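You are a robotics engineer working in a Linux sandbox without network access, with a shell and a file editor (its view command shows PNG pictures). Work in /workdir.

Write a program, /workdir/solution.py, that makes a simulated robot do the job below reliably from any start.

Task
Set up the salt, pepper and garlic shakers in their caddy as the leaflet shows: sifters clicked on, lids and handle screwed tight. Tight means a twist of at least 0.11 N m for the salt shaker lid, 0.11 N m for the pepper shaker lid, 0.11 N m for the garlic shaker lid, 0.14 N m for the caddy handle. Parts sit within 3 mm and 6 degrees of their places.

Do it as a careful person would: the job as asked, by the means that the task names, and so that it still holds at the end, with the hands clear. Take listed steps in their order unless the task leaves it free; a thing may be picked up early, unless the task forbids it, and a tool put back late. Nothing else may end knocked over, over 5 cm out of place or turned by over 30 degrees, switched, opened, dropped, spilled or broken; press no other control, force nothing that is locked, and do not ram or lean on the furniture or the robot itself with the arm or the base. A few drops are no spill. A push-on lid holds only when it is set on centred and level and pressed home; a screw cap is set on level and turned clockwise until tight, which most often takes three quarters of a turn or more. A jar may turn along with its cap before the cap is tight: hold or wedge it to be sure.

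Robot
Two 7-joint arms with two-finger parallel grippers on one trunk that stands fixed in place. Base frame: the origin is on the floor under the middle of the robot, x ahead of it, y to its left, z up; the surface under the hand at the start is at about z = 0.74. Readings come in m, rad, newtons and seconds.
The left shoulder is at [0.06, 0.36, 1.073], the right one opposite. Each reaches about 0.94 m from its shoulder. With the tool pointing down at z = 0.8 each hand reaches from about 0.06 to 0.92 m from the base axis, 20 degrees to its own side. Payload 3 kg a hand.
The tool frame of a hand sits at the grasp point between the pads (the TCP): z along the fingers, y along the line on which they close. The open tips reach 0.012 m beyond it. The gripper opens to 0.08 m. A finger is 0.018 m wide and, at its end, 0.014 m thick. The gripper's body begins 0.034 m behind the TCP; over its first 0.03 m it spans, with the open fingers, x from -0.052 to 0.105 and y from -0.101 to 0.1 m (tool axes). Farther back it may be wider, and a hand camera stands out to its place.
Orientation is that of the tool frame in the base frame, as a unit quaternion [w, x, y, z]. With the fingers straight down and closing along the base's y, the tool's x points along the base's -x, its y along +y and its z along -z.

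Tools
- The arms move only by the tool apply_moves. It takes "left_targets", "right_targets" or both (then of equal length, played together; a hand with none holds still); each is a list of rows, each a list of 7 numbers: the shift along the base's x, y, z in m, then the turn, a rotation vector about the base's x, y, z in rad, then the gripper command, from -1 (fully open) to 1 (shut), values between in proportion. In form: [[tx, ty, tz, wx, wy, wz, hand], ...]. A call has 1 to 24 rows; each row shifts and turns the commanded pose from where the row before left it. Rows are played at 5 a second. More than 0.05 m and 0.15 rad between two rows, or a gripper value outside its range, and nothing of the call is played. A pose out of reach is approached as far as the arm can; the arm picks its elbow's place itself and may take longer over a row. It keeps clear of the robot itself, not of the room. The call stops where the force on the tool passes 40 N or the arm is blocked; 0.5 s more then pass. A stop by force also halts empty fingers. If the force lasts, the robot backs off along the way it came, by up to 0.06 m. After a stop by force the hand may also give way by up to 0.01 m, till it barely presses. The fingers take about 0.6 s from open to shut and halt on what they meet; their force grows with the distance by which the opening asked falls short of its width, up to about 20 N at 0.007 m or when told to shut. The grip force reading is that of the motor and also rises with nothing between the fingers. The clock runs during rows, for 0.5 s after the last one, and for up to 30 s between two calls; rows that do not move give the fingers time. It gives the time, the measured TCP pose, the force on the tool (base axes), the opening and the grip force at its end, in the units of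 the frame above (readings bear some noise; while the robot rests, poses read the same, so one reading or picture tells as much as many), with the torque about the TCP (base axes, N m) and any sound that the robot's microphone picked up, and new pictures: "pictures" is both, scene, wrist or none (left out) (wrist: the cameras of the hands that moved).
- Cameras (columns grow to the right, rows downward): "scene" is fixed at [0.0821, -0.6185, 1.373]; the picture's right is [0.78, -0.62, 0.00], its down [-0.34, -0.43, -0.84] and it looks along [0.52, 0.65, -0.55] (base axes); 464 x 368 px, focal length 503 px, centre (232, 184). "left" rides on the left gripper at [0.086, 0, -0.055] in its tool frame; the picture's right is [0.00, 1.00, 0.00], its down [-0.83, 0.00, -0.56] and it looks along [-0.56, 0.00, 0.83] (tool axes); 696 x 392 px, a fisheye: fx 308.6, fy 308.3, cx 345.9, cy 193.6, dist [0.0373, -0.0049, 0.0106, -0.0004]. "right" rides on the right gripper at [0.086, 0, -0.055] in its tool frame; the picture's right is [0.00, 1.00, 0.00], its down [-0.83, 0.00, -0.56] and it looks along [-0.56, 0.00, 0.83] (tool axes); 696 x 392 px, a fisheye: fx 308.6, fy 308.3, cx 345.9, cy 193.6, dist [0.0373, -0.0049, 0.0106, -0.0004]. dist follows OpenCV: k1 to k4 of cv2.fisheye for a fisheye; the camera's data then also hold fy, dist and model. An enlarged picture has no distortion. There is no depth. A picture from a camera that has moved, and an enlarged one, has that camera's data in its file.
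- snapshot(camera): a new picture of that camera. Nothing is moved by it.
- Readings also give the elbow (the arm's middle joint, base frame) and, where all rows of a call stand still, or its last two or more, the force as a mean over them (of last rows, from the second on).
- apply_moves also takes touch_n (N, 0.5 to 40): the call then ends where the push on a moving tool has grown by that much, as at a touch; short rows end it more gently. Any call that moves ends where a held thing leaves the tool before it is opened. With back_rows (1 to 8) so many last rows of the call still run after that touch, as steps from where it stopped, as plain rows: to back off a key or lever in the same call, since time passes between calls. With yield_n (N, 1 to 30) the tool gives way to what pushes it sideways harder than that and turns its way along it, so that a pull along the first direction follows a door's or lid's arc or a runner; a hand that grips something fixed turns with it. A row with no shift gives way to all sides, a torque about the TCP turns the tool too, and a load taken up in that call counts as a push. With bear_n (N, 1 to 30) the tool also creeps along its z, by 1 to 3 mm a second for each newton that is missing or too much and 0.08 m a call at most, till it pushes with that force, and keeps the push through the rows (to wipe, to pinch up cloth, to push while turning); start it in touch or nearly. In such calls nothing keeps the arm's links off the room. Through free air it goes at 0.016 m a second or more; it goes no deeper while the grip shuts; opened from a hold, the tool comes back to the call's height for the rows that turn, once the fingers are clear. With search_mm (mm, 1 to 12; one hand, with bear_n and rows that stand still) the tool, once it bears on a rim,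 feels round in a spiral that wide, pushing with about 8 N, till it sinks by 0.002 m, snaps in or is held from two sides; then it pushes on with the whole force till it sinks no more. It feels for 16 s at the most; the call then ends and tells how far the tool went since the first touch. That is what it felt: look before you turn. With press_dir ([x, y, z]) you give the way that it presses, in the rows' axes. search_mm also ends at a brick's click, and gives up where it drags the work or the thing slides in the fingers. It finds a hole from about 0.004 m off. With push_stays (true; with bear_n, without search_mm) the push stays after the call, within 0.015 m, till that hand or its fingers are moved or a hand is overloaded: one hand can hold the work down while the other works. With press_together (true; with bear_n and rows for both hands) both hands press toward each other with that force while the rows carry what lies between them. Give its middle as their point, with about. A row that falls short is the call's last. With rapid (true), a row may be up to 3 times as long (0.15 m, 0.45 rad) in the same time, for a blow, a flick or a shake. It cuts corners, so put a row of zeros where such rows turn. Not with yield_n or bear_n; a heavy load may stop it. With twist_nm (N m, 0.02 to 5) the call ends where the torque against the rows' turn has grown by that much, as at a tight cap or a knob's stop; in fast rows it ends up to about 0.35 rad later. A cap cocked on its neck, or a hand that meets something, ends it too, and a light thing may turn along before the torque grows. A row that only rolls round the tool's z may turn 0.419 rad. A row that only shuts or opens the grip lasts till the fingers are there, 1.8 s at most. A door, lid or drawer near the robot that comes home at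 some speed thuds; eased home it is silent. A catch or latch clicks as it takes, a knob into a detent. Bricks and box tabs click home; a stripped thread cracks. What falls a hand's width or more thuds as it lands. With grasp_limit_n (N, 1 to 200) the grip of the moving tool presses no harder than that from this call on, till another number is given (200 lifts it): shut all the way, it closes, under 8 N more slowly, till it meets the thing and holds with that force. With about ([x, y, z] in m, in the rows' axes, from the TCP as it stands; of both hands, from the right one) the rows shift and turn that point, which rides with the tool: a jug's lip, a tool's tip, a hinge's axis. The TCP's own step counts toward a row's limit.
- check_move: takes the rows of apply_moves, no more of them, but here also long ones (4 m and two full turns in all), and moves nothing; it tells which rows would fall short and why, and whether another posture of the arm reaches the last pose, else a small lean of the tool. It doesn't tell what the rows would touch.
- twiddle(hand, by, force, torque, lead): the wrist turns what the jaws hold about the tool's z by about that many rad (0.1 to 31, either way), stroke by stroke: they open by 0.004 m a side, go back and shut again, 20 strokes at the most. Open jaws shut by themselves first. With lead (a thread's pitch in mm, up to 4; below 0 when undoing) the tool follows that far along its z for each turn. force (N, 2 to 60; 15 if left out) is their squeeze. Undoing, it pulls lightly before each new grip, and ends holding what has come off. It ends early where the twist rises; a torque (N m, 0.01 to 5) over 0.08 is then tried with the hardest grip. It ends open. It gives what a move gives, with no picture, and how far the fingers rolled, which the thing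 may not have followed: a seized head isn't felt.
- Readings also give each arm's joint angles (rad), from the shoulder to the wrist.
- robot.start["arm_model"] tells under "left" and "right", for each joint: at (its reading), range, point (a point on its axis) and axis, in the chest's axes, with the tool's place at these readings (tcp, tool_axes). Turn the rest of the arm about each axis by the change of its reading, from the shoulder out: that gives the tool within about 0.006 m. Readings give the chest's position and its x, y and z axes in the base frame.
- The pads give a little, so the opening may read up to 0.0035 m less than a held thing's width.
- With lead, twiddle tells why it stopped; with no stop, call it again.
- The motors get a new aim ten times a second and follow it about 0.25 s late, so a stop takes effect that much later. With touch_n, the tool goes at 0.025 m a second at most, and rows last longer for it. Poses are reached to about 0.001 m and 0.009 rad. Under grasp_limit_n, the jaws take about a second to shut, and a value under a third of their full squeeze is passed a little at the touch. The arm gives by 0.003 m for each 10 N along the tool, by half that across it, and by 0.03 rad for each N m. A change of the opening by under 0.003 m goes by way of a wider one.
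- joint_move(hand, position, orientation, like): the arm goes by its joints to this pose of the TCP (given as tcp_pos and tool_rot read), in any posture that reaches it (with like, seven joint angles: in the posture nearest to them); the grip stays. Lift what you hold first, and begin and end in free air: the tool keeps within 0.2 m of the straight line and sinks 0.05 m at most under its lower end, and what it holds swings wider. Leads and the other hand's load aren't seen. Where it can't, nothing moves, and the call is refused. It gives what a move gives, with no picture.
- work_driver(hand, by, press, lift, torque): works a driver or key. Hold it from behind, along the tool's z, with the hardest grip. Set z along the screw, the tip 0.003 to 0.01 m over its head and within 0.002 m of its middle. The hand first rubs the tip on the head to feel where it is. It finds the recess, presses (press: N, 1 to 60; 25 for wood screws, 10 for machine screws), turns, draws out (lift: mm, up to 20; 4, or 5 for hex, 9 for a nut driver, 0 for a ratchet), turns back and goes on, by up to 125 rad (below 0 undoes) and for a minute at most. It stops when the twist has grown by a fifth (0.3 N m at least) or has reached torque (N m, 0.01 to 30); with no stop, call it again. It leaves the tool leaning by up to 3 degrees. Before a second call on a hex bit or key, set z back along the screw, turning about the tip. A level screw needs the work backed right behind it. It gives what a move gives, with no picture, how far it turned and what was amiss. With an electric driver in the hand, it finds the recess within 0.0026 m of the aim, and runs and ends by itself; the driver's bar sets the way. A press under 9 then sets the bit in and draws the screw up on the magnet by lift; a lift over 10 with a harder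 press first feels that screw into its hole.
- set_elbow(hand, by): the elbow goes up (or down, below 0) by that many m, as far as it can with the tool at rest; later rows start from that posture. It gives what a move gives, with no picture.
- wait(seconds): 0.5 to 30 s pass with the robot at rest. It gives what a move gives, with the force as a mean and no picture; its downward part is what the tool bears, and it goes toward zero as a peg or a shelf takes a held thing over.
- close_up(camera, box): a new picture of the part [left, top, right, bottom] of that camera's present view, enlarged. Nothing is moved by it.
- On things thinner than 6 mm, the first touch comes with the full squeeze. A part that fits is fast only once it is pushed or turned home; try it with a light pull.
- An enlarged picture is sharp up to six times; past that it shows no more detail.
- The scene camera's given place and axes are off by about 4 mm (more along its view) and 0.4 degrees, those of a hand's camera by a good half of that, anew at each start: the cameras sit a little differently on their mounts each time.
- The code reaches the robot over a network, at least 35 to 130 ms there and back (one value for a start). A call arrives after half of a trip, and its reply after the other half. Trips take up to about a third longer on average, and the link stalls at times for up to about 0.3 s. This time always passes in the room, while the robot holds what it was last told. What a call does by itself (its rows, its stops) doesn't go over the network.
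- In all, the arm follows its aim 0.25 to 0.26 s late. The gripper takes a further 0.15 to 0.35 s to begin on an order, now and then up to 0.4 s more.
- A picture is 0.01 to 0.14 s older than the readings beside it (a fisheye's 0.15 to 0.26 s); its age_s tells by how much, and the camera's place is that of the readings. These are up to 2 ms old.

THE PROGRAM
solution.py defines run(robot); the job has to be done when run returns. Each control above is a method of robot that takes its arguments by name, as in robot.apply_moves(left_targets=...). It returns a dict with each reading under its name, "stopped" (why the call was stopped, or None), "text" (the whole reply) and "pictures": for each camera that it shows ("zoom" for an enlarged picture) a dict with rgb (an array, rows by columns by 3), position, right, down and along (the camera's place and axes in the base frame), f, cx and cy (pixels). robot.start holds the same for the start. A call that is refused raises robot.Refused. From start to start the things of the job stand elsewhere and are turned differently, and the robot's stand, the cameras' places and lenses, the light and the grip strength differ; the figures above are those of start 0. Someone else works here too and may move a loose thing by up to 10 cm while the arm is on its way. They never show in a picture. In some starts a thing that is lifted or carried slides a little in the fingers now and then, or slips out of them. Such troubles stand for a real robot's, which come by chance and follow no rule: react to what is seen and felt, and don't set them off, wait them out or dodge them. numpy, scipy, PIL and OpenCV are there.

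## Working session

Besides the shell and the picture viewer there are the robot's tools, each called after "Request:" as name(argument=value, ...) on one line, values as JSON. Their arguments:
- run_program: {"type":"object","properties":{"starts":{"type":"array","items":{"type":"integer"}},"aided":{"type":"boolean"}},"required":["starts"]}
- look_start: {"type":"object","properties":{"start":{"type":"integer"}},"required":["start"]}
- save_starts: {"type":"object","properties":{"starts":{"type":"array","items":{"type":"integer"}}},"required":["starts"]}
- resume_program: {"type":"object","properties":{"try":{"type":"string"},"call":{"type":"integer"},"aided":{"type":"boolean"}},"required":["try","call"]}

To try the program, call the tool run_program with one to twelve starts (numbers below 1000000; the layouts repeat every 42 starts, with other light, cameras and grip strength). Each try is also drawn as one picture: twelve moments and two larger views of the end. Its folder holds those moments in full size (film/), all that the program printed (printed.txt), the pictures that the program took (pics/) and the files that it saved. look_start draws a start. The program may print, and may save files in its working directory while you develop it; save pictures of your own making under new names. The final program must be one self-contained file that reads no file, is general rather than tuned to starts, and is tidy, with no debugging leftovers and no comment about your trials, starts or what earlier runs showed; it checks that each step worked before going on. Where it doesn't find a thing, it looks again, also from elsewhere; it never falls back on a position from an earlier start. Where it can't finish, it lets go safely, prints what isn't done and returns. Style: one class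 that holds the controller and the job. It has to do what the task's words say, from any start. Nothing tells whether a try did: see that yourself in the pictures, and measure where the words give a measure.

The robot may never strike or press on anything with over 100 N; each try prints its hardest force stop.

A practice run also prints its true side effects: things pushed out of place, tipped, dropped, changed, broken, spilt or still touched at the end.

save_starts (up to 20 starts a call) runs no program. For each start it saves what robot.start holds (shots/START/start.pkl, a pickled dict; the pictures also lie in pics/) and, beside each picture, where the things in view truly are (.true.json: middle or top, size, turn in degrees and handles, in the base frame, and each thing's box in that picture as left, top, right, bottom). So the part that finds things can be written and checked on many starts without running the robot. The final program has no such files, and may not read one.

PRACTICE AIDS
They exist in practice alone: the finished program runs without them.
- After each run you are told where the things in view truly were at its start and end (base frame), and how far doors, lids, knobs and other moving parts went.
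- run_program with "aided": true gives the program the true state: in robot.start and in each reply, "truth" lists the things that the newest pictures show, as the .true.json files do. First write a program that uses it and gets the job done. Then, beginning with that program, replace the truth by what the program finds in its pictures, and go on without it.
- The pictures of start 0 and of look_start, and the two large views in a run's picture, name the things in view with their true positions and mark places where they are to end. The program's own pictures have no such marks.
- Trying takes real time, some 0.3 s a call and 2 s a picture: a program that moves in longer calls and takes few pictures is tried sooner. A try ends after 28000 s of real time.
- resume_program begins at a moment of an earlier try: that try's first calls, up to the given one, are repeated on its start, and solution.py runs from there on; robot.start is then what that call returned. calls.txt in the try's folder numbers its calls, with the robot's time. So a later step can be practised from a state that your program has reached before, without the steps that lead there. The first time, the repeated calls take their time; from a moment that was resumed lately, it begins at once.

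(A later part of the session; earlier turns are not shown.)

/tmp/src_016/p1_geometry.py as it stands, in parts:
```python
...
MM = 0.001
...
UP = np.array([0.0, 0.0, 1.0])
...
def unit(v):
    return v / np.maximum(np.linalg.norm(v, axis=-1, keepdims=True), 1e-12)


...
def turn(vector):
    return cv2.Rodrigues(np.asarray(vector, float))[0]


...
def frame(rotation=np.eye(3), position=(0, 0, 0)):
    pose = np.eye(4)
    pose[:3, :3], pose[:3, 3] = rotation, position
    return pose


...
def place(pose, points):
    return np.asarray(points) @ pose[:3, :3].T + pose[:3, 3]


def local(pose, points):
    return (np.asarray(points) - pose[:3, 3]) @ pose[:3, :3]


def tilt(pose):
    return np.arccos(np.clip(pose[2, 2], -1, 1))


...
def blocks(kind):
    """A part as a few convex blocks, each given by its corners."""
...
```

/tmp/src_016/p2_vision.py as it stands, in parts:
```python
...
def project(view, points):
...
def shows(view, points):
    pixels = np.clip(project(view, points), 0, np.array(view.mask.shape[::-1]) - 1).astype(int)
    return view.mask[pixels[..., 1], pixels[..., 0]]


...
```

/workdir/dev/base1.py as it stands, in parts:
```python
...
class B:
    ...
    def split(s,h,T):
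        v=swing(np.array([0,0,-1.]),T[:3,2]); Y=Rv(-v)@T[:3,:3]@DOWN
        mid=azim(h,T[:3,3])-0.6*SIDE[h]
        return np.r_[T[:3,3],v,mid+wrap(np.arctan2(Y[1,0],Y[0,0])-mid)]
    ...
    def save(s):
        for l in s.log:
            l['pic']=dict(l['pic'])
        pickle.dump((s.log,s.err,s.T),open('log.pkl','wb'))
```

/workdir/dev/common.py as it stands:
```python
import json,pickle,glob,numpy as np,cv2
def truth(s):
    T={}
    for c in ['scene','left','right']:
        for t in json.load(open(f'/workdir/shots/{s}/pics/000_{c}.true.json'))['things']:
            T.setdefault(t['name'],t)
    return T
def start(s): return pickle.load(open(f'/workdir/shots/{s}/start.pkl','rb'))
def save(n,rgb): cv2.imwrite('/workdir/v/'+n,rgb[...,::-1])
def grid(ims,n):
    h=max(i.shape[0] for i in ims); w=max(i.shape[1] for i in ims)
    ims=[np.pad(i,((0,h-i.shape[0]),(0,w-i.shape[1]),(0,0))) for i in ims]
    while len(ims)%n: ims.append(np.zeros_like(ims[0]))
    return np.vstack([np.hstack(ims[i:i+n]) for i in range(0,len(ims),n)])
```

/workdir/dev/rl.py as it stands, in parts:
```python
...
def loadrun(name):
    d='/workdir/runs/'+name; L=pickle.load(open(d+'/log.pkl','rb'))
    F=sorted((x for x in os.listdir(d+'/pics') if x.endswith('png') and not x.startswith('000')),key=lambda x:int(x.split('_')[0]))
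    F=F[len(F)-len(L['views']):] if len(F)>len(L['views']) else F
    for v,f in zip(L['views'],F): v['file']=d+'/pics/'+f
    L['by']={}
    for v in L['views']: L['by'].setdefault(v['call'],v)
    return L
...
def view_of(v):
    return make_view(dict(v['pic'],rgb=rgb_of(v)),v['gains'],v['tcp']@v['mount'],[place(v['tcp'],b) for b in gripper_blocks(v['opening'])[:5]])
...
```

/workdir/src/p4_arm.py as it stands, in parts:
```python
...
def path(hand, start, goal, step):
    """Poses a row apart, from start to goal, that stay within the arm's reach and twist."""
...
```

```bash
cd /workdir && sed -n 401,800p src/p5*; cat dev/trace.py
```

```text
        merit = free.clip(0, 0.1) - 0.1 * np.linalg.norm(spots - self.caddy.pose[:3, 3], axis=1)
        chosen = []
        for k in np.argsort(-merit):
            if free[k] > radius and all(np.linalg.norm(spots[k] - spot) > 0.09 for spot in chosen):
                chosen.append(spots[k])
        return chosen[:5]

    def standing_goals(self, part):
        return [(0, self.room(part, spot), spins('lid', frame(position=spot))[::3])
                for spot in self.free_spots(part, 0.045)]

    def lying_goals(self, part):
        """Places to lay a part down at, each with the cost of the grasp that would stand it up there."""
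        goals = []
        lying = frame(turn([0, np.pi / 2, 0]))
        for spot in self.free_spots(part, HEIGHT[part.kind] / 2 + 0.015):
            room = self.room(part, spot)
            room.hiding = self.hiding(part)
            for heading in np.arange(8) * np.pi / 4:
                pose = frame(turn(UP * heading)) @ lying
                pose = resting(part.kind, through(pose, UP * HEIGHT[part.kind] / 2, spot))
                extra = min(self.grasp_cost(hand, part, option, grasps(part.kind, -0.8)[0][0], room)
                            for hand in SIDE for option in spins('jar', pose))
                goals += [(extra, room, spins('jar', pose))] * bool(extra < 8)
        return goals

    def plan(self, part, aside=False):
        """The best hand and grasp for a loose part, and the route: the method that gives its goals."""
        part.pose = squared(part.kind, part.pose)
        room = self.room(part, middle(part.kind, part.pose))
        room.hiding = self.hiding(part)
        leans = sorted(np.radians(np.arange(-172.5, 181, 7.5)), key=abs)
        askew = lambda lean, weight: (0.5 + weight * min(lean ** 2, 1)) * (lean != 0)
        routes, seating = [], 0
        if not aside:
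            seats = self.seat_goals(part)
            seating = min(askew(lean, 14) + self.best_release(hand, part, grasps(part.kind, lean)[0][0], seats)[0]
                          for lean in leans[:7] for hand in SIDE)
            routes.append((0, 14, self.seat_goals))
        routes.append((seating + 2.5, 1, self.standing_goals))
        if abs(part.pose[2, 2]) < 0.7:
            routes.append((seating + 7, 1, self.lying_goals))

        @cache
        def picks(hand, lean):
            options = [sorted(((extra + self.grasp_cost(hand, part, part.pose, spin @ grasp, room), spin @ grasp)
                               for spin in spins(part.kind, np.eye(4))), key=first)
                       for grasp, extra in grasps(part.kind, lean)]
            return [option[0] for option in options]

        best = SimpleNamespace(cost=50, hand=None)
        for detour, weight, route in routes:
            goals = route(part) if detour < best.cost else []
            for lean, hand in product(leans if goals else [], SIDE):
                bias = detour + askew(lean, weight)
                for cost, grasp in picks(hand, lean) if bias < best.cost else []:
                    if bias + cost < best.cost:
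                        cost += bias + self.best_release(hand, part, grasp, goals)[0]
                        if cost < best.cost:
                            best = SimpleNamespace(cost=cost, hand=hand, grasp=grasp, route=route)
        return best

    def in_the_way(self, part, cost):
        """The loose part, if there is one, without which this one would cost far less to take to its seat."""
        ends = np.array([middle(part.kind, part.pose), self.seat(part)[:3, 3]])
        gains = [(6, None)]
        for other in self.parts[1:]:
            if other is part or other.mounted or other.lost:
                continue
            if np.linalg.norm(ends - middle(other.kind, other.pose), axis=1).min() < 0.16:
                pose, other.pose = other.pose, None
                gain = cost - self.plan(part).cost
                other.pose = pose
                gains.append((gain - self.plan(other, aside=True).cost if gain > 6 else 0, other))
        return max(gains, key=first)[1]

    def soon_barred(self):
        """A far part, if there is one, that would be much harder to take with the shakers in the caddy."""
        jars = self.stages[0]
        poses = [jar.pose for jar in jars]
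        for part in self.parts[4:]:
            if part.lost or min(stretch(hand, tool(part.pose[:3, 3])) for hand in SIDE) < REACH:
                continue
            now = self.plan(part, aside=True).cost
            for jar in jars:
                jar.pose = moved(self.seat(jar), UP * 0.011)
            later = self.plan(part, aside=True).cost
            for jar, pose in zip(jars, poses):
                jar.pose = pose
            if later > now + 3:
                return part
        return None

    def plan_fastening(self, part, pose):
        """The best hand and grasp for a part on its seat: upright, or leaning if it is too far for that."""
        room = self.room(part, middle(part.kind, part.pose))
        for lean in np.radians([0, 12, 17, 22, 27, 32]):
            sweep = np.array([-0.5, 0, 0.5]) * STROKE if lean and part.kind in THREAD else [0]
            worst = lambda hand, grasp: max(
                self.cost(hand, [pose @ frame(turn(UP * angle)) @ grasp], self.jaws(part), room) for angle in sweep)
            options = [spin @ grasps(part.kind, lean)[0][0] for spin in spins(part.kind, np.eye(4))]
            cost, hand, grasp = min(((worst(hand, grasp), hand, grasp) for hand in SIDE for grasp in options), key=first)
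            if cost < 30:
                return hand, grasp
        raise RuntimeError(f'the {part.name} is out of reach')

    # ------------------------------------------------------------ steps

    def approach(self, part, plan, aside):
        """Brings the best hand just above a loose part and measures it. Returns the plan as it is then."""
        views = []
        for _ in range(4):
            hand = plan.hand
            if hand is None:
                part.lost = True
                raise RuntimeError(f'there is no way to grasp the {part.name}')
            self.grip[hand] = self.jaws(part)
            self.come_over(hand, backed(part.pose @ plan.grasp, 0.07))
            before = middle(part.kind, part.pose)
            self.glance(hand)
            views.append(self.close_view(hand, part))
            self.inspect(part, views[-1:])
            if np.linalg.norm(middle(part.kind, part.pose) - before) > 0.005:
                del views[:-1]
            elif views[1:]:
                self.inspect(part, views)
            plan = self.plan(part, aside)
            if plan.hand == hand:
                near = backed(part.pose @ plan.grasp, 0.07)
                over = raised(near, self.tcp(hand)[2, 3])
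                if np.less(differ(self.tcp(hand), over), (0.025, 0.28)).all():
                    self.go(hand, over, near, rest=2)
                    self.inspect(part, [*views, self.close_view(hand, part)])
                    return plan
        raise RuntimeError(f'the {part.name} looks different from each side')

    def pick(self, hand, part, grasp):
        self.reach_for(hand, part, part.pose @ grasp)
        self.set_grip(hand, SHUT)
        tcp = self.tcp(hand)
        if not 0.012 < self.opening(hand) < WIDTH[part.kind] + 0.003:
            self.shunned.append((hand, tcp))
            raise RuntimeError(f'the fingers did not close on the {part.name}')
        taken = np.linalg.inv(tcp) @ part.pose
        self.held = SimpleNamespace(hand=hand, part=part, taken=taken, pose=taken, width=self.opening(hand), origin=tcp)
        self.go(hand, moved(tcp, UP * 0.03), step=0.015)

    def reach_for(self, hand, part, tcp):
        """Slides the open fingers along a part until they are at tcp."""
        for way in ([backed(tcp, 0.06), backed(tcp, 0.008)], [tcp]):
            stopped = self.move({hand: way}, touch_n=5)
            if stopped and differ(self.tcp(hand), tcp)[0] > 0.003:
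                self.shunned.append((hand, tcp))
                raise RuntimeError(f'the fingers met something beside the {part.name}')

    def put(self, route):
        """Takes the held part to the best of its goals and lets it go there."""
        hand, part = self.held.hand, self.held.part
        seating = route == self.seat_goals
        release = None
        for _ in range(8):
            if release is None:
                cost, release = self.best_release(hand, part, np.linalg.inv(self.held.pose), route(part))
                if cost > 30:
                    raise RuntimeError(f'there is no room to put the {part.name} down')
                goal = release @ self.held.pose
                self.come_over(hand, release)
            self.glance(hand)
            seen = self.measure_held()
            if not seen and route != self.lying_goals:
                raise RuntimeError(f'the {part.name} cannot be made out in the fingers')
            if seating:
                self.measure(hand, part.base)
                goal = self.seat(part) if part.kind in PROFILE else spun_like(part.kind, self.seat(part), goal)
            if part.kind in PROFILE:
                goal = spun_like(part.kind, goal, release @ self.held.pose)
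            corrected = goal @ np.linalg.inv(self.held.pose)
            if not np.less(differ(corrected, release), (0.012, 0.2)).all():
                release = None
            elif self.lower(hand, part, corrected, OVERLAP[part.kind] * seating) or not seen:
                self.let_go()
                return
            else:
                self.go(hand, raised(self.tcp(hand), self.cruising(hand, corrected)), rest=2)
        raise RuntimeError(f'the {part.name} does not go into its place')

    def lower(self, hand, part, release, overlap):
        """Lowers the held part, and again a little aside if it meets a rim. Tells whether it came all the way."""
        short = lambda: self.tcp(hand)[2, 3] - release[2, 3]
        self.go(hand, raised(release, self.tcp(hand)[2, 3]), moved(release, UP * (overlap + 0.018)), step=0.03)
        for aside in (0, *ring(5)[[0, 2, 4, 1, 3]] * 1.2 * MM):
            above = lambda height: moved(release, aside + UP * height)
            if not self.move({hand: [above(overlap + 0.005)]}, touch_n=4):
                self.move({hand: [above(overlap + 0.003), above(-0.004)]}, touch_n=3.5)
            if short() < overlap - 0.001 and not self.snapped and (short() > 0.003 or part.kind == 'sifter'):
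                self.move({hand: [above(-0.004)]}, touch_n=10 if part.kind == 'sifter' else 6)
            if short() < 0.003 or self.snapped:
                return True
            if not overlap or abs(short() - overlap) > 0.004:
                break
            self.go(hand, moved(self.tcp(hand), UP * 0.005))
        return False

    def let_go(self):
        """Opens the fingers as far as there is room, so that nothing clings to them, and rises."""
        hand, part = self.held.hand, self.held.part
        room = self.room(part, middle(part.kind, part.pose))
        self.held = None
        self.set_grip(hand, min(self.jaws(part) + np.array([0, 0.004, 0.008, 0.012]),
                                key=lambda opening: self.crowding(hand, [self.tcp(hand)], opening, room) - 250 * opening))
        self.rise(hand)

    def rise(self, hand):
        tcp = self.tcp(hand)
        self.move({hand: [raised(moved(tcp, UP * 0.055), self.cruising(hand, tcp))]}, step=0.025, rest=2)

    def check_seated(self, hand, part):
        """Looks at a part that has been put on its base, and notes whether it sits there."""
        self.measure(hand, *[part.base] * (part.base is not self.caddy), part)
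        self.note_seated(part)

    def carry(self, part):
        """Takes a loose part to its seat or to a better place to grasp it at, or first moves another."""
        plan = self.plan(part)
        other = self.soon_barred() if part.kind == 'jar' else None
        if not other and plan.cost > 14:
            other = self.in_the_way(part, plan.cost)
        if other:
            part, plan = other, self.plan(other, aside=True)
        plan = self.approach(part, plan, bool(other))
        self.note_seated(part)
        if part.mounted:
            self.rise(plan.hand)
            return
        self.pick(plan.hand, part, plan.grasp)
        self.put(plan.route)
        if plan.route == self.seat_goals:
            self.check_seated(plan.hand, part)

    def fasten(self, part):
        """Clicks a sifter on, or screws a lid or the handle tight, once it sits on its base."""
        travel = THREAD[part.kind].travel if part.kind in THREAD else 0
        sunk = UP * np.clip(self.misfit(part)[1], -travel, 0)
        hand, grasp = self.plan_fastening(part, moved(self.seat(part), sunk))
        like = self.seat(part)
        tcp = lambda: moved(spun_like(part.kind, self.seat(part), like), sunk) @ grasp
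        self.grip[hand] = self.jaws(part) if travel else 0.01
        self.come_over(hand, backed(tcp(), 0.06))
        self.glance(hand)
        self.measure(hand, part.base)
        if travel:
            self.reach_for(hand, part, tcp())
            done = (self.twiddle if leaning(tcp()) < 0.1 else self.stroke)(hand, part, tcp())
        else:
            done = self.press(hand, moved(tcp(), UP * (HEIGHT[part.kind] - 0.002)))
        self.rise(hand)
        part.pose = moved(self.seat(part), UP * -travel / 2)
        self.check_seated(hand, part)
        part.fast = done and part.mounted and (self.snapped and not travel or self.misfit(part)[1] < 0.001 - travel * 0.7)

    def press(self, hand, tcp):
        """Pushes down with the fingertips, which are to meet a sifter's top at tcp."""
        self.go(hand, raised(tcp, self.tcp(hand)[2, 3]), moved(tcp, UP * 0.01))
        self.move({hand: [moved(tcp, UP * -0.008)]}, touch_n=12)
        if not self.snapped:
            self.move({hand: [moved(self.tcp(hand), UP * -0.005)]}, touch_n=12)
        return True

    def twiddle(self, hand, part, _):
        """Turns a thread with the upright hand. Tells whether it has become tight."""
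        thread = THREAD[part.kind]
        for _ in range(3):
            reply = self.note(self.robot.twiddle(hand=hand, by=12, force=15, torque=thread.torque, lead=thread.lead))
            if reply['stopped']:
                break
        self.grip[hand] = self.opening(hand)
        return 'torque asked for' in (reply['stopped'] or '')

    def stroke(self, hand, part, tcp):
        """Turns a thread with a leaning hand, which swings about the part's axis. Tells whether it has become tight."""
        thread = THREAD[part.kind]
        sink = UP * -thread.lead * MM / (2 * np.pi)
        at = lambda angle: turned(tcp, -UP * (angle - STROKE / 2), tcp[:3, 3])
        angle, halts = STROKE / 2, 0
        for _ in range(30):
            self.go(hand, *[at(a) for a in np.linspace(angle, 0, 9)[1:]])
            self.set_grip(hand, SHUT, thread.squeeze)
            way = [moved(at(a), sink * a) for a in np.linspace(0, STROKE, 17)[1:]]
            stopped = self.move({hand: way}, twist_nm=thread.torque)
            angle = differ(self.tcp(hand), at(0))[1]
            self.set_grip(hand, self.jaws(part) + 0.004)
            halts = halts + 1 if stopped and (angle < 0.4 or not halts) else 0
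            if halts == 2:
                return True
            tcp = moved(tcp, sink * angle)
        return False

    def look_down_on(self, part):
        """Brings the nearer hand's camera to bear on a part's place. Returns that hand."""
        x, y, _ = middle(part.kind, part.pose)
        hand = 'left' if y > 0 else 'right'
        self.grip[hand] = OPEN
        self.come_over(hand, tool((np.clip(x - 0.04, 0.35, 0.72), y, TABLE + 0.24)))
        return hand

    def look_for(self, part):
        """Looks for a part about its last place, then on its seat, and then from all round."""
        part.searches += 1
        if part.pose is not None and part.searches % 2:
            self.glance(self.look_down_on(part))
        if part.lost and part.base:
            part.pose = self.seat(part)
            with suppress(RuntimeError):
                self.inspect(part, [self.close_view(self.look_down_on(part), part)])
        for lookouts in LOOKOUTS[::1 if part.searches < 4 else -1]:
            if part.lost:
                self.survey(lookouts)
        if part.lost:
            raise RuntimeError(f'the {part.name} is nowhere to be seen')

    def put_back(self):
        """Stands the held part on the table, or else lowers it where it was taken from."""
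        try:
            self.rise(self.held.hand)
            self.put(self.standing_goals)
        except RuntimeError:
            if self.held:
                hand, part, origin = self.held.hand, self.held.part, self.held.origin
                self.move({hand: [*self.way_to(hand, origin), moved(origin, UP * 0.04)]})
                self.move({hand: [moved(origin, UP * -0.005)]}, touch_n=3)
                self.let_go()
                part.lost = True

    def withdraw(self):
        """After a setback: puts down what is held and takes the hands up."""
        while self.held:
            with suppress(RuntimeError):
                self.put_back()
        for hand in SIDE:
            tcp = self.tcp(hand)
            if self.grip[hand] == SHUT:
                self.set_grip(hand, min(self.opening(hand) + 0.012, OPEN))
            if tcp[2, 3] < self.cruising(hand, tcp) - 0.005:
                self.move({hand: [backed(tcp, 0.04)]}, step=0.02)
                self.rise(hand)

    def pending(self):
        """The parts that are not yet fast, in the leaflet's order. Of a kind, the one for a far pocket is first."""
        order = -1 if self.caddy.pose is not None and self.caddy.pose[0, 0] > 0.5 else 1
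        return [part for stage in self.stages for part in stage[::order] if not part.fast]

    def advance(self, part):
        """Takes the next step with a part."""
        self.snapped = False
        for thing in (self.caddy, part):
            if thing.lost:
                self.look_for(thing)
        if not part.mounted:
            self.note_seated(part)
        if not part.fast:
            (self.fasten if part.mounted else self.carry)(part)

    def run(self):
        self.survey(LOOKOUTS[0])
        trouble = None
        while self.pending() and self.pending()[0].tries < 14:
            part = self.pending()[0]
            part.tries += 1
            try:
                self.advance(part)
            except (RuntimeError, self.robot.Refused) as setback:
                trouble = setback
                self.withdraw()
        self.move({hand: self.way_to(hand, own_side(hand, *PARKED)) for hand in SIDE})
        if self.pending():
            print(f"Not done: {', '.join(part.name for part in self.pending())}. Last setback: {trouble}.")
        else:
            print('The shakers are in the caddy, the sifters are on, and the lids and the handle are tight.')


def run(robot):
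    Job(robot).run()


# ======== development trace (not part of the final program)
import pickle, time, traceback
np.set_printoptions(precision=4, suppress=True, linewidth=250)
_F = open('log.txt', 'w'); _T = {}; _V = []; _N = [0]; _J = [None]; _E = dict(left=0, right=0)
def _p(*a): print(*a, file=_F, flush=True)
def _mm(v): return '(' + ' '.join('%.1f' % (x * 1e3) for x in v) + ')'
class _Robot:
    def __init__(s, r):
        s._r = r; s.start = r.start; s.Refused = r.Refused; s.t = r.start['time_s']
        for t in r.start.get('truth') or []: _T[t['name']] = t
    def __getattr__(s, n):
        def call(**k):
            r = getattr(s._r, n)(**k); _N[0] += 1
            for t in r.get('truth') or []:
                o = _T.get(t['name']); j = _J[0]
                if o and 'centre' in o and np.linalg.norm(np.subtract(o['centre'], t['centre'])) > .006 and j and getattr(j, 'cur', '') != t['name']:
                    _p(f"** #{_N[0]} moved {t['name']} {o['centre']} -> {t['centre']} tilt {o.get('tilt')}->{t.get('tilt')} (last seen #{o.get('call')})")
                _T[t['name']] = dict(t, call=_N[0])
            s.t = r.get('time_s', s.t)
            for h in SIDE:
                if h + '_elbow' in r: _E[h] = max(_E[h], abs(r[h + '_elbow'][1]))
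            ex = [l[:90] for l in r['text'].split('\n') if l.startswith(('heard', 'fingers rolled', 'strokes'))] + [l[:200] for l in r['text'].split('\n') if 'short by' in l or 'as far as' in l]
            if n not in ('snapshot', 'close_up'):
                hs = [k['hand']] if 'hand' in k else [h for h in SIDE if h + '_targets' in k]
                if r['stopped'] or ex or 'touch_n' in k or 'twist_nm' in k or n != 'apply_moves':
                    h = hs[0]; _p(f"   #{_N[0]} [{s.t:.0f}] {n[:7]} {h} p{r[h+'_tcp_pos']} F{r[h+'_force']} M{r[h+'_ft_torque']} w{r[h+'_opening']}", (r['stopped'] or '').split(';')[0][:130].replace('the force on the tool changed by as much as was asked', 'touch'), *ex)
            return r
        return call
def _err(part):
    t = _T.get({'caddy': 'iron caddy'}.get(part.name, part.name))
    if part.pose is None: return 'none'
    out = f"at{_mm(middle(part.kind, part.pose))} t{np.degrees(tilt(part.pose)):.1f}"
    if t and t.get('call', 0) >= _N[0] - 2: out += f" ERR{_mm(middle(part.kind, part.pose) - t['centre'])} tt{t['tilt']} ty{t['yaw']}"
    return out
_last = []
_fit0 = fit
def fit(*a, **k):
    r = _fit0(*a, **k); _last.append(r[1]); return r
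def _wrap(name, after=None, before=None):
    f = getattr(Job, name)
    def g(s, *a, **k):
        if before: _p(f"#{_N[0]} [{s.robot.t:.0f}] {name}", before(s, *a))
        t0 = time.process_time(); n0 = len(_last)
        try: r = f(s, *a, **k)
        except RuntimeError as e:
            if not getattr(e, 'seen', 0): e.seen = 1; _p(f"!! #{_N[0]} [{s.robot.t:.0f}] {name}: {e}", 'best %.2f' % max(_last[n0:] + [0]))
            raise
        if after:
            o = after(s, r, *a)
            if o: _p(f"  #{_N[0]} {name}", o, 's%.2f' % max(_last[n0:]) if _last[n0:] else '', '%.1fs' % (time.process_time() - t0) if time.process_time() - t0 > 1 else '')
        return r
    setattr(Job, name, g)
def _plan(s, r, part, *a):
    if r.hand is None: return 'NONE'
    c = r.cost; r = (r.hand, r.grasp, r.route); T = part.pose @ r[1]
    return f"{part.name} c{c:.1f} {r[0]} {r[2].__name__} h{r[1][2,3]*1e3:.1f} lam{np.degrees(np.arctan2(-r[1][2,0], -r[1][2,2])):.0f} lean{np.degrees(leaning(T)):.0f} tw{twist(r[0],T):.2f} st{stretch(r[0],T):.3f}"
_wrap('advance', before=lambda s, p: setattr(s, 'cur', p.name) or '======== ' + p.name)
_wrap('approach', before=lambda s, p, *a: setattr(s, 'cur', p.name) or p.name)
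_wrap('survey', after=lambda s, r, l: '\n' + '\n'.join(f"      {p.name} {'LOST' if p.lost else ''} {_err(p)}" for p in s.parts if not p.mounted))
_wrap('plan', after=_plan)
_wrap('in_the_way', after=lambda s, r, p, c: f'-> {r and r.name}')
_wrap('soon_barred', after=lambda s, r: r and r.name)
_wrap('inspect', after=lambda s, r, p, v: _err(p))
_wrap('refit', after=lambda s, r, p, v: f'{r} {p.name} {_err(p)}')
_wrap('plan_fastening', after=lambda s, r, p, P: f"{r[0]} lean{np.degrees(leaning(P@r[1])):.0f} tw{twist(r[0],P@r[1]):.2f} st{stretch(r[0],P@r[1]):.3f}")
_wrap('measure_held', after=lambda s, r: f"{r} {_err(s.held.part)} tcp-in-part{_mm(np.linalg.inv(s.held.pose)[:3,3])} axis{s.held.pose[:3,2]}")
_wrap('check_seated', after=lambda s, r, h, p: f"{_err(p)} misfit{_mm(s.misfit(p)[:2])} {p.mounted}")
_wrap('lower', after=lambda s, r, h, p, rel, o: f"{r} off{_mm(s.tcp(h)[:3,3]-rel[:3,3])}")
_wrap('reach_for', after=lambda s, r, h, p, T: f"off{_mm(s.tcp(h)[:3,3]-T[:3,3])}")
_wrap('set_grip', after=lambda s, r, h, o, *a: f"{s.opening(h)}")
_wrap('fasten', after=lambda s, r, p: f"fast {p.fast}")
_wrap('find', after=lambda s, r, v, ps, l: len(v) == 1 and '; '.join(f"{p.name} {'LOST' if p.lost else ''} {_err(p)}" for p in ps))
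for _n in ('measure', 'go', 'put', 'pick', 'look_for', 'note', 'put_back'): _wrap(_n)
_view0 = Job.view
def _view(s, hand, picture):
    v = _view0(s, hand, picture)
    _V.append(dict(call=_N[0], hand=hand, tcp=s.tcp(hand), opening=s.opening(hand), mount=s.cameras[hand].mount, gains=s.cameras[hand].gains,
                   pic={k: x for k, x in picture.items() if k != 'rgb'}, parts={p.name: p.pose for p in s.parts}, truth=dict(_T)))
    return v
Job.view = _view
def run(robot):
    job = _J[0] = Job(_Robot(robot)); t0 = time.time()
    try:
        globals().get('experiment', Job.run)(job)
    except Exception:
        _p(traceback.format_exc()); print(traceback.format_exc()[-600:])
    _p('truth', {n: (t['centre'], t.get('tilt'), t.get('yaw')) for n, t in _T.items() if any(w in n for w in ('salt', 'pepper', 'garlic', 'caddy'))})
    _p('end', job.robot.t, 'cpu %.0f' % time.process_time(), 'wall %.0f' % (time.time() - t0), 'elbow %.2f %.2f' % tuple(_E.values()))
    pickle.dump(dict(views=_V, furniture=(job.slabs, job.rails, job.leaflet, job.cloth), cameras={h: (c.gains, c.mount) for h, c in job.cameras.items()}), open('log.pkl', 'wb'))
```

```bash
cd /workdir && cat dev/t33.py dev/t49.py dev/sum.sh; cat rl.py dev/rl.py 2>/dev/null | head -60; grep -n '!!\|plan\|approach' runs/019_start101/log.txt | head -20
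```

```text
from rl import *
L=loadrun(sys.argv[1]); C=sorted(L['by'])
sheet(L,[min(C,key=lambda c:abs(c-int(a))) for a in sys.argv[2:]],n=4 if len(sys.argv)>8 else 3)
# t49.py run:call:name ... show the fit of a part in a logged view, from its believed pose and from truth
from rl import *
ims=[]
for a in sys.argv[1:]:
    run,c,name=a.split(':'); name=name.replace('_',' '); L=loadrun(run); v=L['by'][int(c)]; V=view_of(v)
    J=Job(SimpleNamespace(start={})); J.slabs,J.rails,J.leaflet,J.cloth=L['furniture']
    for p in J.parts: p.pose=v['parts'][p.name]
    p=next(p for p in J.parts if p.name==name); O=J.hiding(p)
    q,Q=best_fit([V],p,variants(p.kind,p.pose),(8,6,*CLOSE_REACHES),O)[0]
    t=v['truth'].get(name)
    print(a,round(q,2),'start err',((middle(p.kind,p.pose)-t['centre'])*1e3).round(1),'fit err',((middle(p.kind,Q)-t['centre'])*1e3).round(1),'tilt %.0f'%np.degrees(tilt(Q)),t['tilt'],'eye',(local(Q,V.eye)*1e3).round())
    ims.append(show_fit(V,p.kind,p.colour,Q,size=400,pad=1.5,others=O))
save('a.png',grid(ims,4))
#!/bin/bash
# sum.sh runprefix : setbacks, moves of other parts
for d in /workdir/runs/$1_start*; do echo "== $(basename $d) $(tail -1 $d/log.txt) lowers-failed $(grep -c 'lower False' $d/log.txt) $(tail -1 $d/printed.txt | cut -c1-40)"; grep '^!!\|^\*\*\|Trace\|short by' $d/log.txt | cut -c1-${2:-170} | head -${3:-14}; done
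from common import *
import os,time,sys
np.set_printoptions(precision=4,suppress=True,linewidth=200)
for f in sorted(glob.glob('/workdir/src/p*.py')): exec(compile(open(f).read(),f,'exec'))
def loadrun(name):
    d='/workdir/runs/'+name; L=pickle.load(open(d+'/log.pkl','rb'))
    F=sorted((x for x in os.listdir(d+'/pics') if x.endswith('png') and not x.startswith('000')),key=lambda x:int(x.split('_')[0]))
    F=F[len(F)-len(L['views']):] if len(F)>len(L['views']) else F
    for v,f in zip(L['views'],F): v['file']=d+'/pics/'+f
    L['by']={}
    for v in L['views']: L['by'].setdefault(v['call'],v)
    return L
def rgb_of(v): return cv2.imread(v['file'])[...,::-1].copy()
def view_of(v):
    return make_view(dict(v['pic'],rgb=rgb_of(v)),v['gains'],v['tcp']@v['mount'],[place(v['tcp'],b) for b in gripper_blocks(v['opening'])[:5]])
def sheet(L,calls,name='a.png',n=3,h=400):
    ims=[]
    for c in calls:
        im=rgb_of(L['by'][c]); im=cv2.resize(im,(im.shape[1]*h//im.shape[0],h),interpolation=cv2.INTER_AREA)
        cv2.putText(im,str(c),(4,20),0,.6,(255,255,0),2); ims.append(im)
    rows=[np.hstack(ims[i:i+n]) for i in range(0,len(ims),n)]; save(name,grid(rows,1))
def show_fit(view,kind,colour,P,reach=1.5e-3,size=450,pad=1.25,others=NOTHING):
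    im=np.clip(255*(np.clip(view.rgb,0,255)/255)**.8,0,255).astype('u1')
    u=project(view,place(P,np.vstack(blocks(kind)))); c=(u.min(0)+u.max(0))/2; r=(u.max(0)-u.min(0)).max()/2*pad; k=size/2/r
    im=cv2.warpAffine(im,np.float32([[k,0,size/2-k*c[0]],[0,k,size/2-k*c[1]]]),(size,size),flags=cv2.INTER_CUBIC)
    pts,N,o,cl,px,ins=find_edges(view,others,P,outline(kind,colour,view,P),reach)
    pt=lambda X: tuple(int(x) for x in np.round(((project(view,X)-c)*k+size/2)*16))
    for p,n,d,w in zip(pts,N,o,cl):
        cv2.circle(im,pt(p),20,(255,255,0) if w>.5 else (255,0,255),-1,cv2.LINE_AA,4)
        if w>.5: cv2.line(im,pt(p),pt(p+n*d*3),(0,0,0),1,cv2.LINE_AA,4)
    return im
14:  #9 plan salt shaker c1.9 left seat_goals h65.0 lam-0 lean0 tw1.42 st0.482  
15:  #9 plan garlic shaker lid c8.8 right standing_goals h29.0 lam-23 lean22 tw2.49 st0.694  3.7s
16:  #9 plan garlic shaker lid c8.8 right standing_goals h29.0 lam-23 lean22 tw2.49 st0.694  3.6s
17:  #9 plan caddy handle c5.2 right standing_goals h108.5 lam7 lean7 tw-0.47 st0.689  3.0s
18:  #9 plan caddy handle c5.2 right standing_goals h108.5 lam7 lean7 tw-0.65 st0.688  3.0s
19:#9 [11] approach salt shaker
21:  #13 plan salt shaker c0.5 left seat_goals h65.0 lam-0 lean0 tw1.44 st0.481  
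22:!! #15 [49] inspect: the salt shaker is not where it was best 0.46
25:!! #21 [57] inspect: the salt shaker is not where it was best 0.09
38:  #30 plan salt shaker c0.9 left seat_goals h65.0 lam-0 lean0 tw-0.15 st0.414  
39:  #30 plan garlic shaker lid c9.5 right standing_goals h28.4 lam-15 lean15 tw2.36 st0.704  4.2s
40:  #30 plan garlic shaker lid c9.5 right standing_goals h28.4 lam-15 lean15 tw2.36 st0.704  3.9s
41:  #30 plan caddy handle c4.8 left standing_goals h108.5 lam23 lean22 tw0.77 st0.691  3.2s
42:  #30 plan caddy handle c5.0 left standing_goals h108.5 lam-23 lean22 tw-1.95 st0.695  3.3s
43:#30 [69] approach salt shaker
45:  #34 plan salt shaker c0.4 left seat_goals h65.0 lam-0 lean0 tw-0.13 st0.413  
60:  #50 plan pepper shaker c11.9 right standing_goals h65.0 lam-53 lean53 tw0.97 st0.699  
61:  #50 plan garlic shaker lid c9.4 right standing_goals h28.4 lam-15 lean15 tw2.36 st0.704  4.0s
62:  #50 plan garlic shaker lid c9.4 right standing_goals h28.4 lam-15 lean15 tw2.36 st0.704  4.3s
63:  #50 plan caddy handle c4.7 left standing_goals h108.5 lam23 lean22 tw0.77 st0.691  3.5s
```

```bash
cd /workdir && sed -n 1,13p runs/019_start101/log.txt | cut -c1-150; sed -n 60,100p runs/019_start101/log.txt | cut -c1-170
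```

```text
  #9 survey 
      caddy  at(685.3 31.3 760.0) t0.0 ERR(2.3 1.3 -2.0) tt0 ty-90.0
      salt shaker  at(558.2 92.0 786.0) t0.0 ERR(1.2 -0.0 -0.0) tt0 ty-171.0
      pepper shaker  at(824.8 20.8 786.2) t0.4 ERR(0.8 -1.2 0.2) tt0 ty159.0
      garlic shaker  at(774.3 261.2 795.0) t0.0 ERR(1.3 -0.8 -0.0) tt0 ty-96.0
      salt sifter  at(693.4 -276.9 750.2) t1.5 ERR(3.4 0.1 -3.8) tt0 ty-74.0
      pepper sifter  at(549.2 3.3 742.4) t1.5 ERR(2.2 1.3 -2.6) tt0 ty18.0
      garlic sifter  at(631.4 -204.0 752.8) t18.8 ERR(1.4 -1.0 -1.2) tt0 ty-76.0
      salt shaker lid  at(697.3 -202.3 759.5) t1.9 ERR(3.3 0.7 -2.5) tt0 ty-20.0
      pepper shaker lid  at(547.3 -151.8 753.5) t0.0 ERR(1.3 -0.8 0.5) tt0 ty-63.0
      garlic shaker lid  at(891.9 -262.8 749.7) t0.9 ERR(5.9 0.2 -3.3) tt0 ty41.0
      caddy handle  at(799.5 -53.8 798.5) t0.4 ERR(2.5 1.2 -2.5) tt0 ty137.0 s0.96 40.2s
#9 [11] advance ======== salt shaker
  #50 plan pepper shaker c11.9 right standing_goals h65.0 lam-53 lean53 tw0.97 st0.699  
  #50 plan garlic shaker lid c9.4 right standing_goals h28.4 lam-15 lean15 tw2.36 st0.704  4.0s
  #50 plan garlic shaker lid c9.4 right standing_goals h28.4 lam-15 lean15 tw2.36 st0.704  4.3s
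  #50 plan caddy handle c4.7 left standing_goals h108.5 lam23 lean22 tw0.77 st0.691  3.5s
  #50 plan caddy handle c5.0 right standing_goals h108.5 lam7 lean8 tw-1.19 st0.687  3.8s
#50 [129] approach pepper shaker
  #54 find pepper shaker LOST at(826.1 21.0 786.0) t0.0 ERR(2.1 -1.0 -0.0) tt0 ty159.0 s0.43 
!! #55 [156] inspect: the pepper shaker is not where it was best 0.34
#55 [156] advance ======== pepper shaker
  #59 find pepper shaker  at(825.4 22.7 786.0) t0.0 ERR(1.4 0.7 -0.0) tt0 ty159.0 s0.71 
  #59 plan pepper shaker c14.1 right standing_goals h65.0 lam-53 lean52 tw1.01 st0.694  
  #59 plan garlic shaker lid c9.4 right standing_goals h28.4 lam-15 lean15 tw2.36 st0.704  3.2s
  #59 plan garlic shaker lid c9.4 right standing_goals h28.4 lam-15 lean15 tw2.36 st0.704  3.4s
  #59 plan caddy handle c4.8 left standing_goals h108.5 lam23 lean22 tw0.99 st0.692  2.4s
  #59 plan caddy handle c5.0 right standing_goals h108.5 lam7 lean8 tw-1.19 st0.687  2.4s
  #59 plan pepper shaker c14.1 right standing_goals h65.0 lam-53 lean52 tw1.01 st0.694  
  #59 plan pepper shaker c4.6 left seat_goals h65.0 lam-15 lean15 tw-2.29 st0.704  
  #59 plan caddy handle c4.8 left standing_goals h108.5 lam23 lean22 tw0.99 st0.692  3.4s
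  #59 in_the_way -> None  4.3s
#59 [168] approach pepper shaker
  #63 find pepper shaker LOST at(825.4 22.7 786.0) t0.0 ERR(1.4 0.7 -0.0) tt0 ty159.0; garlic shaker LOST at(773.8 263.2 794.5) t2.9 ERR(0.8 1.2 -0.5) tt0 ty-96.0 s0.50 
!! #64 [196] inspect: the pepper shaker is not where it was best 0.31
#64 [196] advance ======== pepper shaker
!! #68 [208] inspect: the pepper shaker is not where it was best 0.11
  #77 survey 
      caddy  at(685.4 31.0 760.3) t0.0 ERR(2.4 1.0 -1.7) tt0 ty-90.0
      pepper shaker  at(826.5 21.0 786.0) t0.0 ERR(2.5 -1.0 -0.0) tt0 ty159.0
      garlic shaker  at(774.3 261.9 795.0) t0.0 ERR(1.3 -0.1 -0.0) tt0 ty-96.0
      salt sifter  at(690.0 -277.9 753.7) t17.7 ERR(0.0 -0.9 -0.3) tt0 ty-74.0
      pepper sifter  at(548.9 3.5 742.8) t2.4 ERR(1.9 1.5 -2.2) tt0 ty18.0
      garlic sifter  at(632.8 -202.1 751.2) t1.3 ERR(2.8 0.9 -2.8) tt0 ty-76.0
      salt shaker lid  at(697.2 -202.4 759.9) t3.1 ERR(3.2 0.6 -2.1) tt0 ty-20.0
      pepper shaker lid  at(547.0 -151.7 753.5) t0.0 ERR(1.0 -0.7 0.5) tt0 ty-63.0
      garlic shaker lid  at(887.5 -264.0 751.5) t7.5 ERR(1.5 -1.0 -1.5) tt0 ty41.0
      caddy handle  at(799.4 -53.9 799.4) t0.5 ERR(2.4 1.1 -1.6) tt0 ty137.0 s0.75 26.9s
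  #77 plan pepper shaker c12.1 right standing_goals h65.0 lam-53 lean53 tw0.97 st0.699  
  #77 plan garlic shaker lid c10.0 right standing_goals h27.6 lam-7 lean14 tw2.45 st0.711  3.8s
  #77 plan garlic shaker lid c10.0 right standing_goals h27.6 lam-7 lean14 tw2.45 st0.711  3.9s
  #77 plan caddy handle c4.8 left standing_goals h108.5 lam23 lean22 tw0.77 st0.691  3.3s
  #77 plan caddy handle c5.0 left standing_goals h108.5 lam-23 lean22 tw-1.96 st0.694  3.3s
#77 [221] approach pepper shaker
```

```bash
cd /workdir/dev && OMP_NUM_THREADS=1 python t49.py 019_start101:55:pepper_shaker 019_start101:64:pepper_shaker 019_start101:54:pepper_shaker 019_start101:15:salt_shaker; ls /workdir/v | head
```

```text
019_start101:55:pepper_shaker 0.33 start err [ 2.1 -1.  -0. ] fit err [ 8.8  8.5 14. ] tilt 19 0 eye [ 11. -44. 261.]
019_start101:64:pepper_shaker 0.3 start err [ 1.4  0.7 -0. ] fit err [ 5.5  5.5 13.1] tilt 13 0 eye [-16.  27. 265.]
019_start101:54:pepper_shaker 0.25 start err [ 2.1 -1.  -0. ] fit err [-12.   -1.1  21.6] tilt 14 0 eye [ 73.  29. 239.]
019_start101:15:salt_shaker 0.05 start err [ 58.7 -37.7  -0. ] fit err [ 55.2 -41.    7. ] tilt 7 0 eye [-89. -13. 174.]
a.png
b.png
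c.png
sc0.png
sc1.png
sc2.png
sc3.png
```

View /workdir/v/a.png

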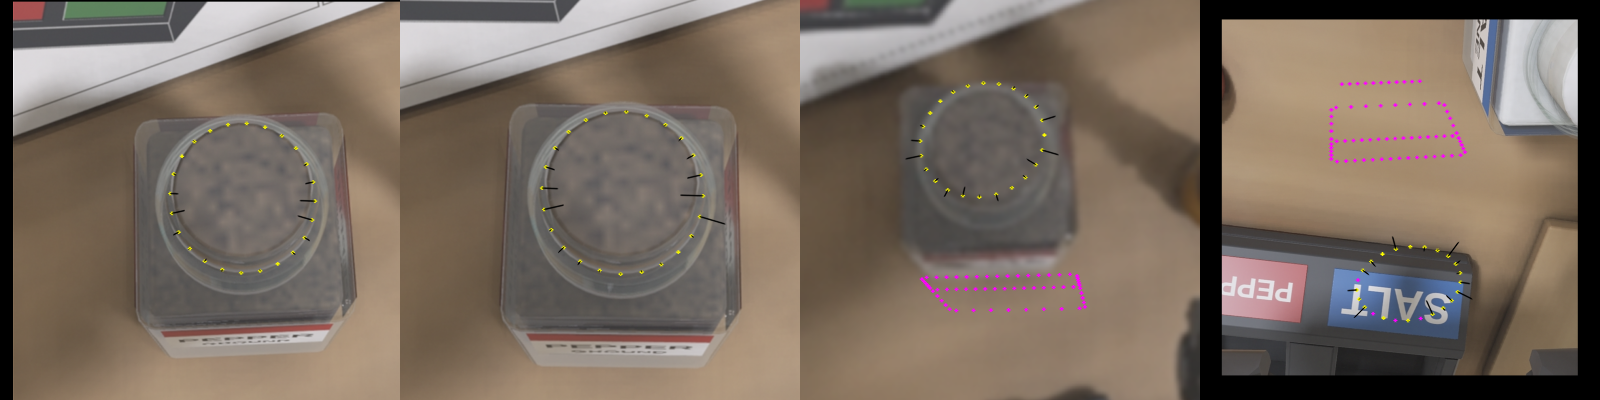

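```bash
cd /workdir/dev && cat > t50.py <<'E'
# where do edges lie around an upright jar seen steeply? (mean edge strength over offsets, for several heights)
from rl import *
ims=[]
for run in sorted(glob.glob('/workdir/runs/01[69]_start*')):
    L=loadrun(os.path.basename(run))
    for c,v in L['by'].items():
        if v['pic'].get('dist') is not None: continue
        for n,P in v['parts'].items():
            if not n.endswith('shaker') or P is None or tilt(P)>.05: continue
            t=v['truth'].get(n)
            if not t or t['tilt']>2 or t['centre'][2]>.8: continue
            eye=local(P,(v['tcp']@v['mount'])[:3,3])
            cs=unit(eye-UP*.06)[2]
            if cs>.93:
                V=view_of(v)
                if shows(V,place(P,np.vstack(blocks('jar')))).mean()>.9:
                    print(os.path.basename(run),c,n,(eye*1e3).round(),round(cs,3))
E
OMP_NUM_THREADS=1 python t50.py | head -50
```

```text
016_start43 77 salt shaker [  0. -22. 266.] 0.994
016_start43 84 salt shaker [ -1. -17. 265.] 0.996
016_start43 103 pepper shaker [ -1.  14. 269.] 0.998
016_start43 308 garlic shaker [-64.  10. 306.] 0.967
016_start43 317 garlic shaker [-63.  11. 244.] 0.945
016_start44 78 salt shaker [  3. -13. 267.] 0.998
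016_start44 97 pepper shaker [  0. -13. 268.] 0.998
016_start44 274 salt shaker [-16.  -4. 310.] 0.998
016_start44 274 pepper shaker [-18. -76. 310.] 0.955
016_start44 283 salt shaker [-15.  -2. 248.] 0.997
016_start45 42 salt shaker [  1.  -9. 260.] 0.999
016_start45 61 pepper shaker [ -6.  -1. 258.] 1.0
016_start45 226 salt shaker [ 22.  73. 306.] 0.956
016_start45 226 pepper shaker [ -0. -22. 306.] 0.996
016_start45 226 garlic shaker [-72. -20. 306.] 0.957
016_start45 235 pepper shaker [  0. -22. 241.] 0.993
016_start46 136 pepper shaker [-23.  62. 231.] 0.933
016_start46 142 pepper shaker [-21.  61. 233.] 0.937
016_start46 229 salt shaker [ -9. -55. 254.] 0.96
016_start46 230 salt shaker [ -9. -55. 254.] 0.96
016_start46 238 salt shaker [ -8. -53. 241.] 0.959
016_start46 261 salt shaker [-18. -44. 303.] 0.981
016_start46 261 pepper shaker [ 19. -27. 302.] 0.991
016_start46 270 salt shaker [-18. -46. 241.] 0.966
016_start46 270 pepper shaker [ 19. -26. 240.] 0.985
016_start47 220 salt shaker [ 17.   2. 308.] 0.998
016_start47 220 pepper shaker [-74.  17. 308.] 0.956
016_start47 227 salt shaker [ 18.   4. 309.] 0.997
016_start47 227 pepper shaker [-77.  17. 309.] 0.953
016_start47 234 salt shaker [ 16.   4. 308.] 0.998
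016_start47 234 pepper shaker [-76.  15. 308.] 0.954
016_start47 241 salt shaker [ 17.   5. 305.] 0.997
016_start47 241 pepper shaker [-78.  17. 305.] 0.951
016_start47 250 salt shaker [ 15.   5. 244.] 0.997
016_start49 42 salt shaker [ -3.  14. 263.] 0.997
016_start49 61 pepper shaker [  1.  -5. 271.] 1.0
016_start49 237 salt shaker [-10. -14. 304.] 0.997
016_start49 237 pepper shaker [  9. -58. 304.] 0.972
016_start49 246 pepper shaker [  5. -56. 244.] 0.956
016_start50 43 salt shaker [  1.  12. 260.] 0.998
016_start50 62 pepper shaker [  0. -12. 260.] 0.998
016_start50 123 garlic shaker [ 63. -24. 231.] 0.93
016_start50 129 garlic shaker [ 62. -23. 232.] 0.934
016_start50 226 pepper shaker [ 11.  60. 297.] 0.968
016_start50 233 pepper shaker [ 14.  61. 301.] 0.968
016_start50 243 pepper shaker [ 25.  -0. 241.] 0.99
016_start51 42 salt shaker [ -3.  -7. 264.] 0.999
016_start51 61 pepper shaker [ -7.   3. 262.] 0.999
016_start51 240 pepper shaker [ 73.  18. 307.] 0.957
016_start54 42 salt shaker [-11.   3. 262.] 0.998
```

```bash
cd /workdir/dev && cat > t51.py <<'E'
from rl import *
ims=[]
for a in sys.argv[1:]:
    run,c,name=a.split(':'); name=name.replace('_',' '); L=loadrun(run); v=L['by'][int(c)]; V=view_of(v); P=v['parts'][name]; t=v['truth'][name]
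    P=frame(turn(UP*np.radians(t['yaw'])),np.array(t['centre'])-UP*.046)
    im=np.clip(255*(np.clip(V.rgb,0,255)/255)**.8,0,255).astype('u1'); size=400
    u=project(V,place(P,np.vstack(blocks('jar')))); cc=(u.min(0)+u.max(0))/2; r=(u.max(0)-u.min(0)).max()/2*1.3; k=size/2/r
    im=cv2.warpAffine(im,np.float32([[k,0,size/2-k*cc[0]],[0,k,size/2-k*cc[1]]]),(size,size),flags=cv2.INTER_CUBIC)
    pt=lambda X: tuple(int(x) for x in np.round(((project(V,X)-cc)*k+size/2)*16))
    for h,z,col in ((23,69,(255,255,0)),(19.5,68,(0,255,255))):
        for q in range(4):
            for x in (-12,0,12): cv2.circle(im,pt(place(P,turn(UP*q*np.pi/2)@np.array([x,-h,z])*MM)),20,col,-1,cv2.LINE_AA,4)
    ims.append(im)
save('a.png',grid(ims,4))
E
OMP_NUM_THREADS=1 python t51.py 019_start101:55:pepper_shaker 016_start43:77:salt_shaker 016_start43:103:pepper_shaker 016_start45:61:pepper_shaker 016_start43:308:garlic_shaker 016_start50:123:garlic_shaker 016_start45:226:salt_shaker 016_start49:42:salt_shaker
```

```text
(no output)
```

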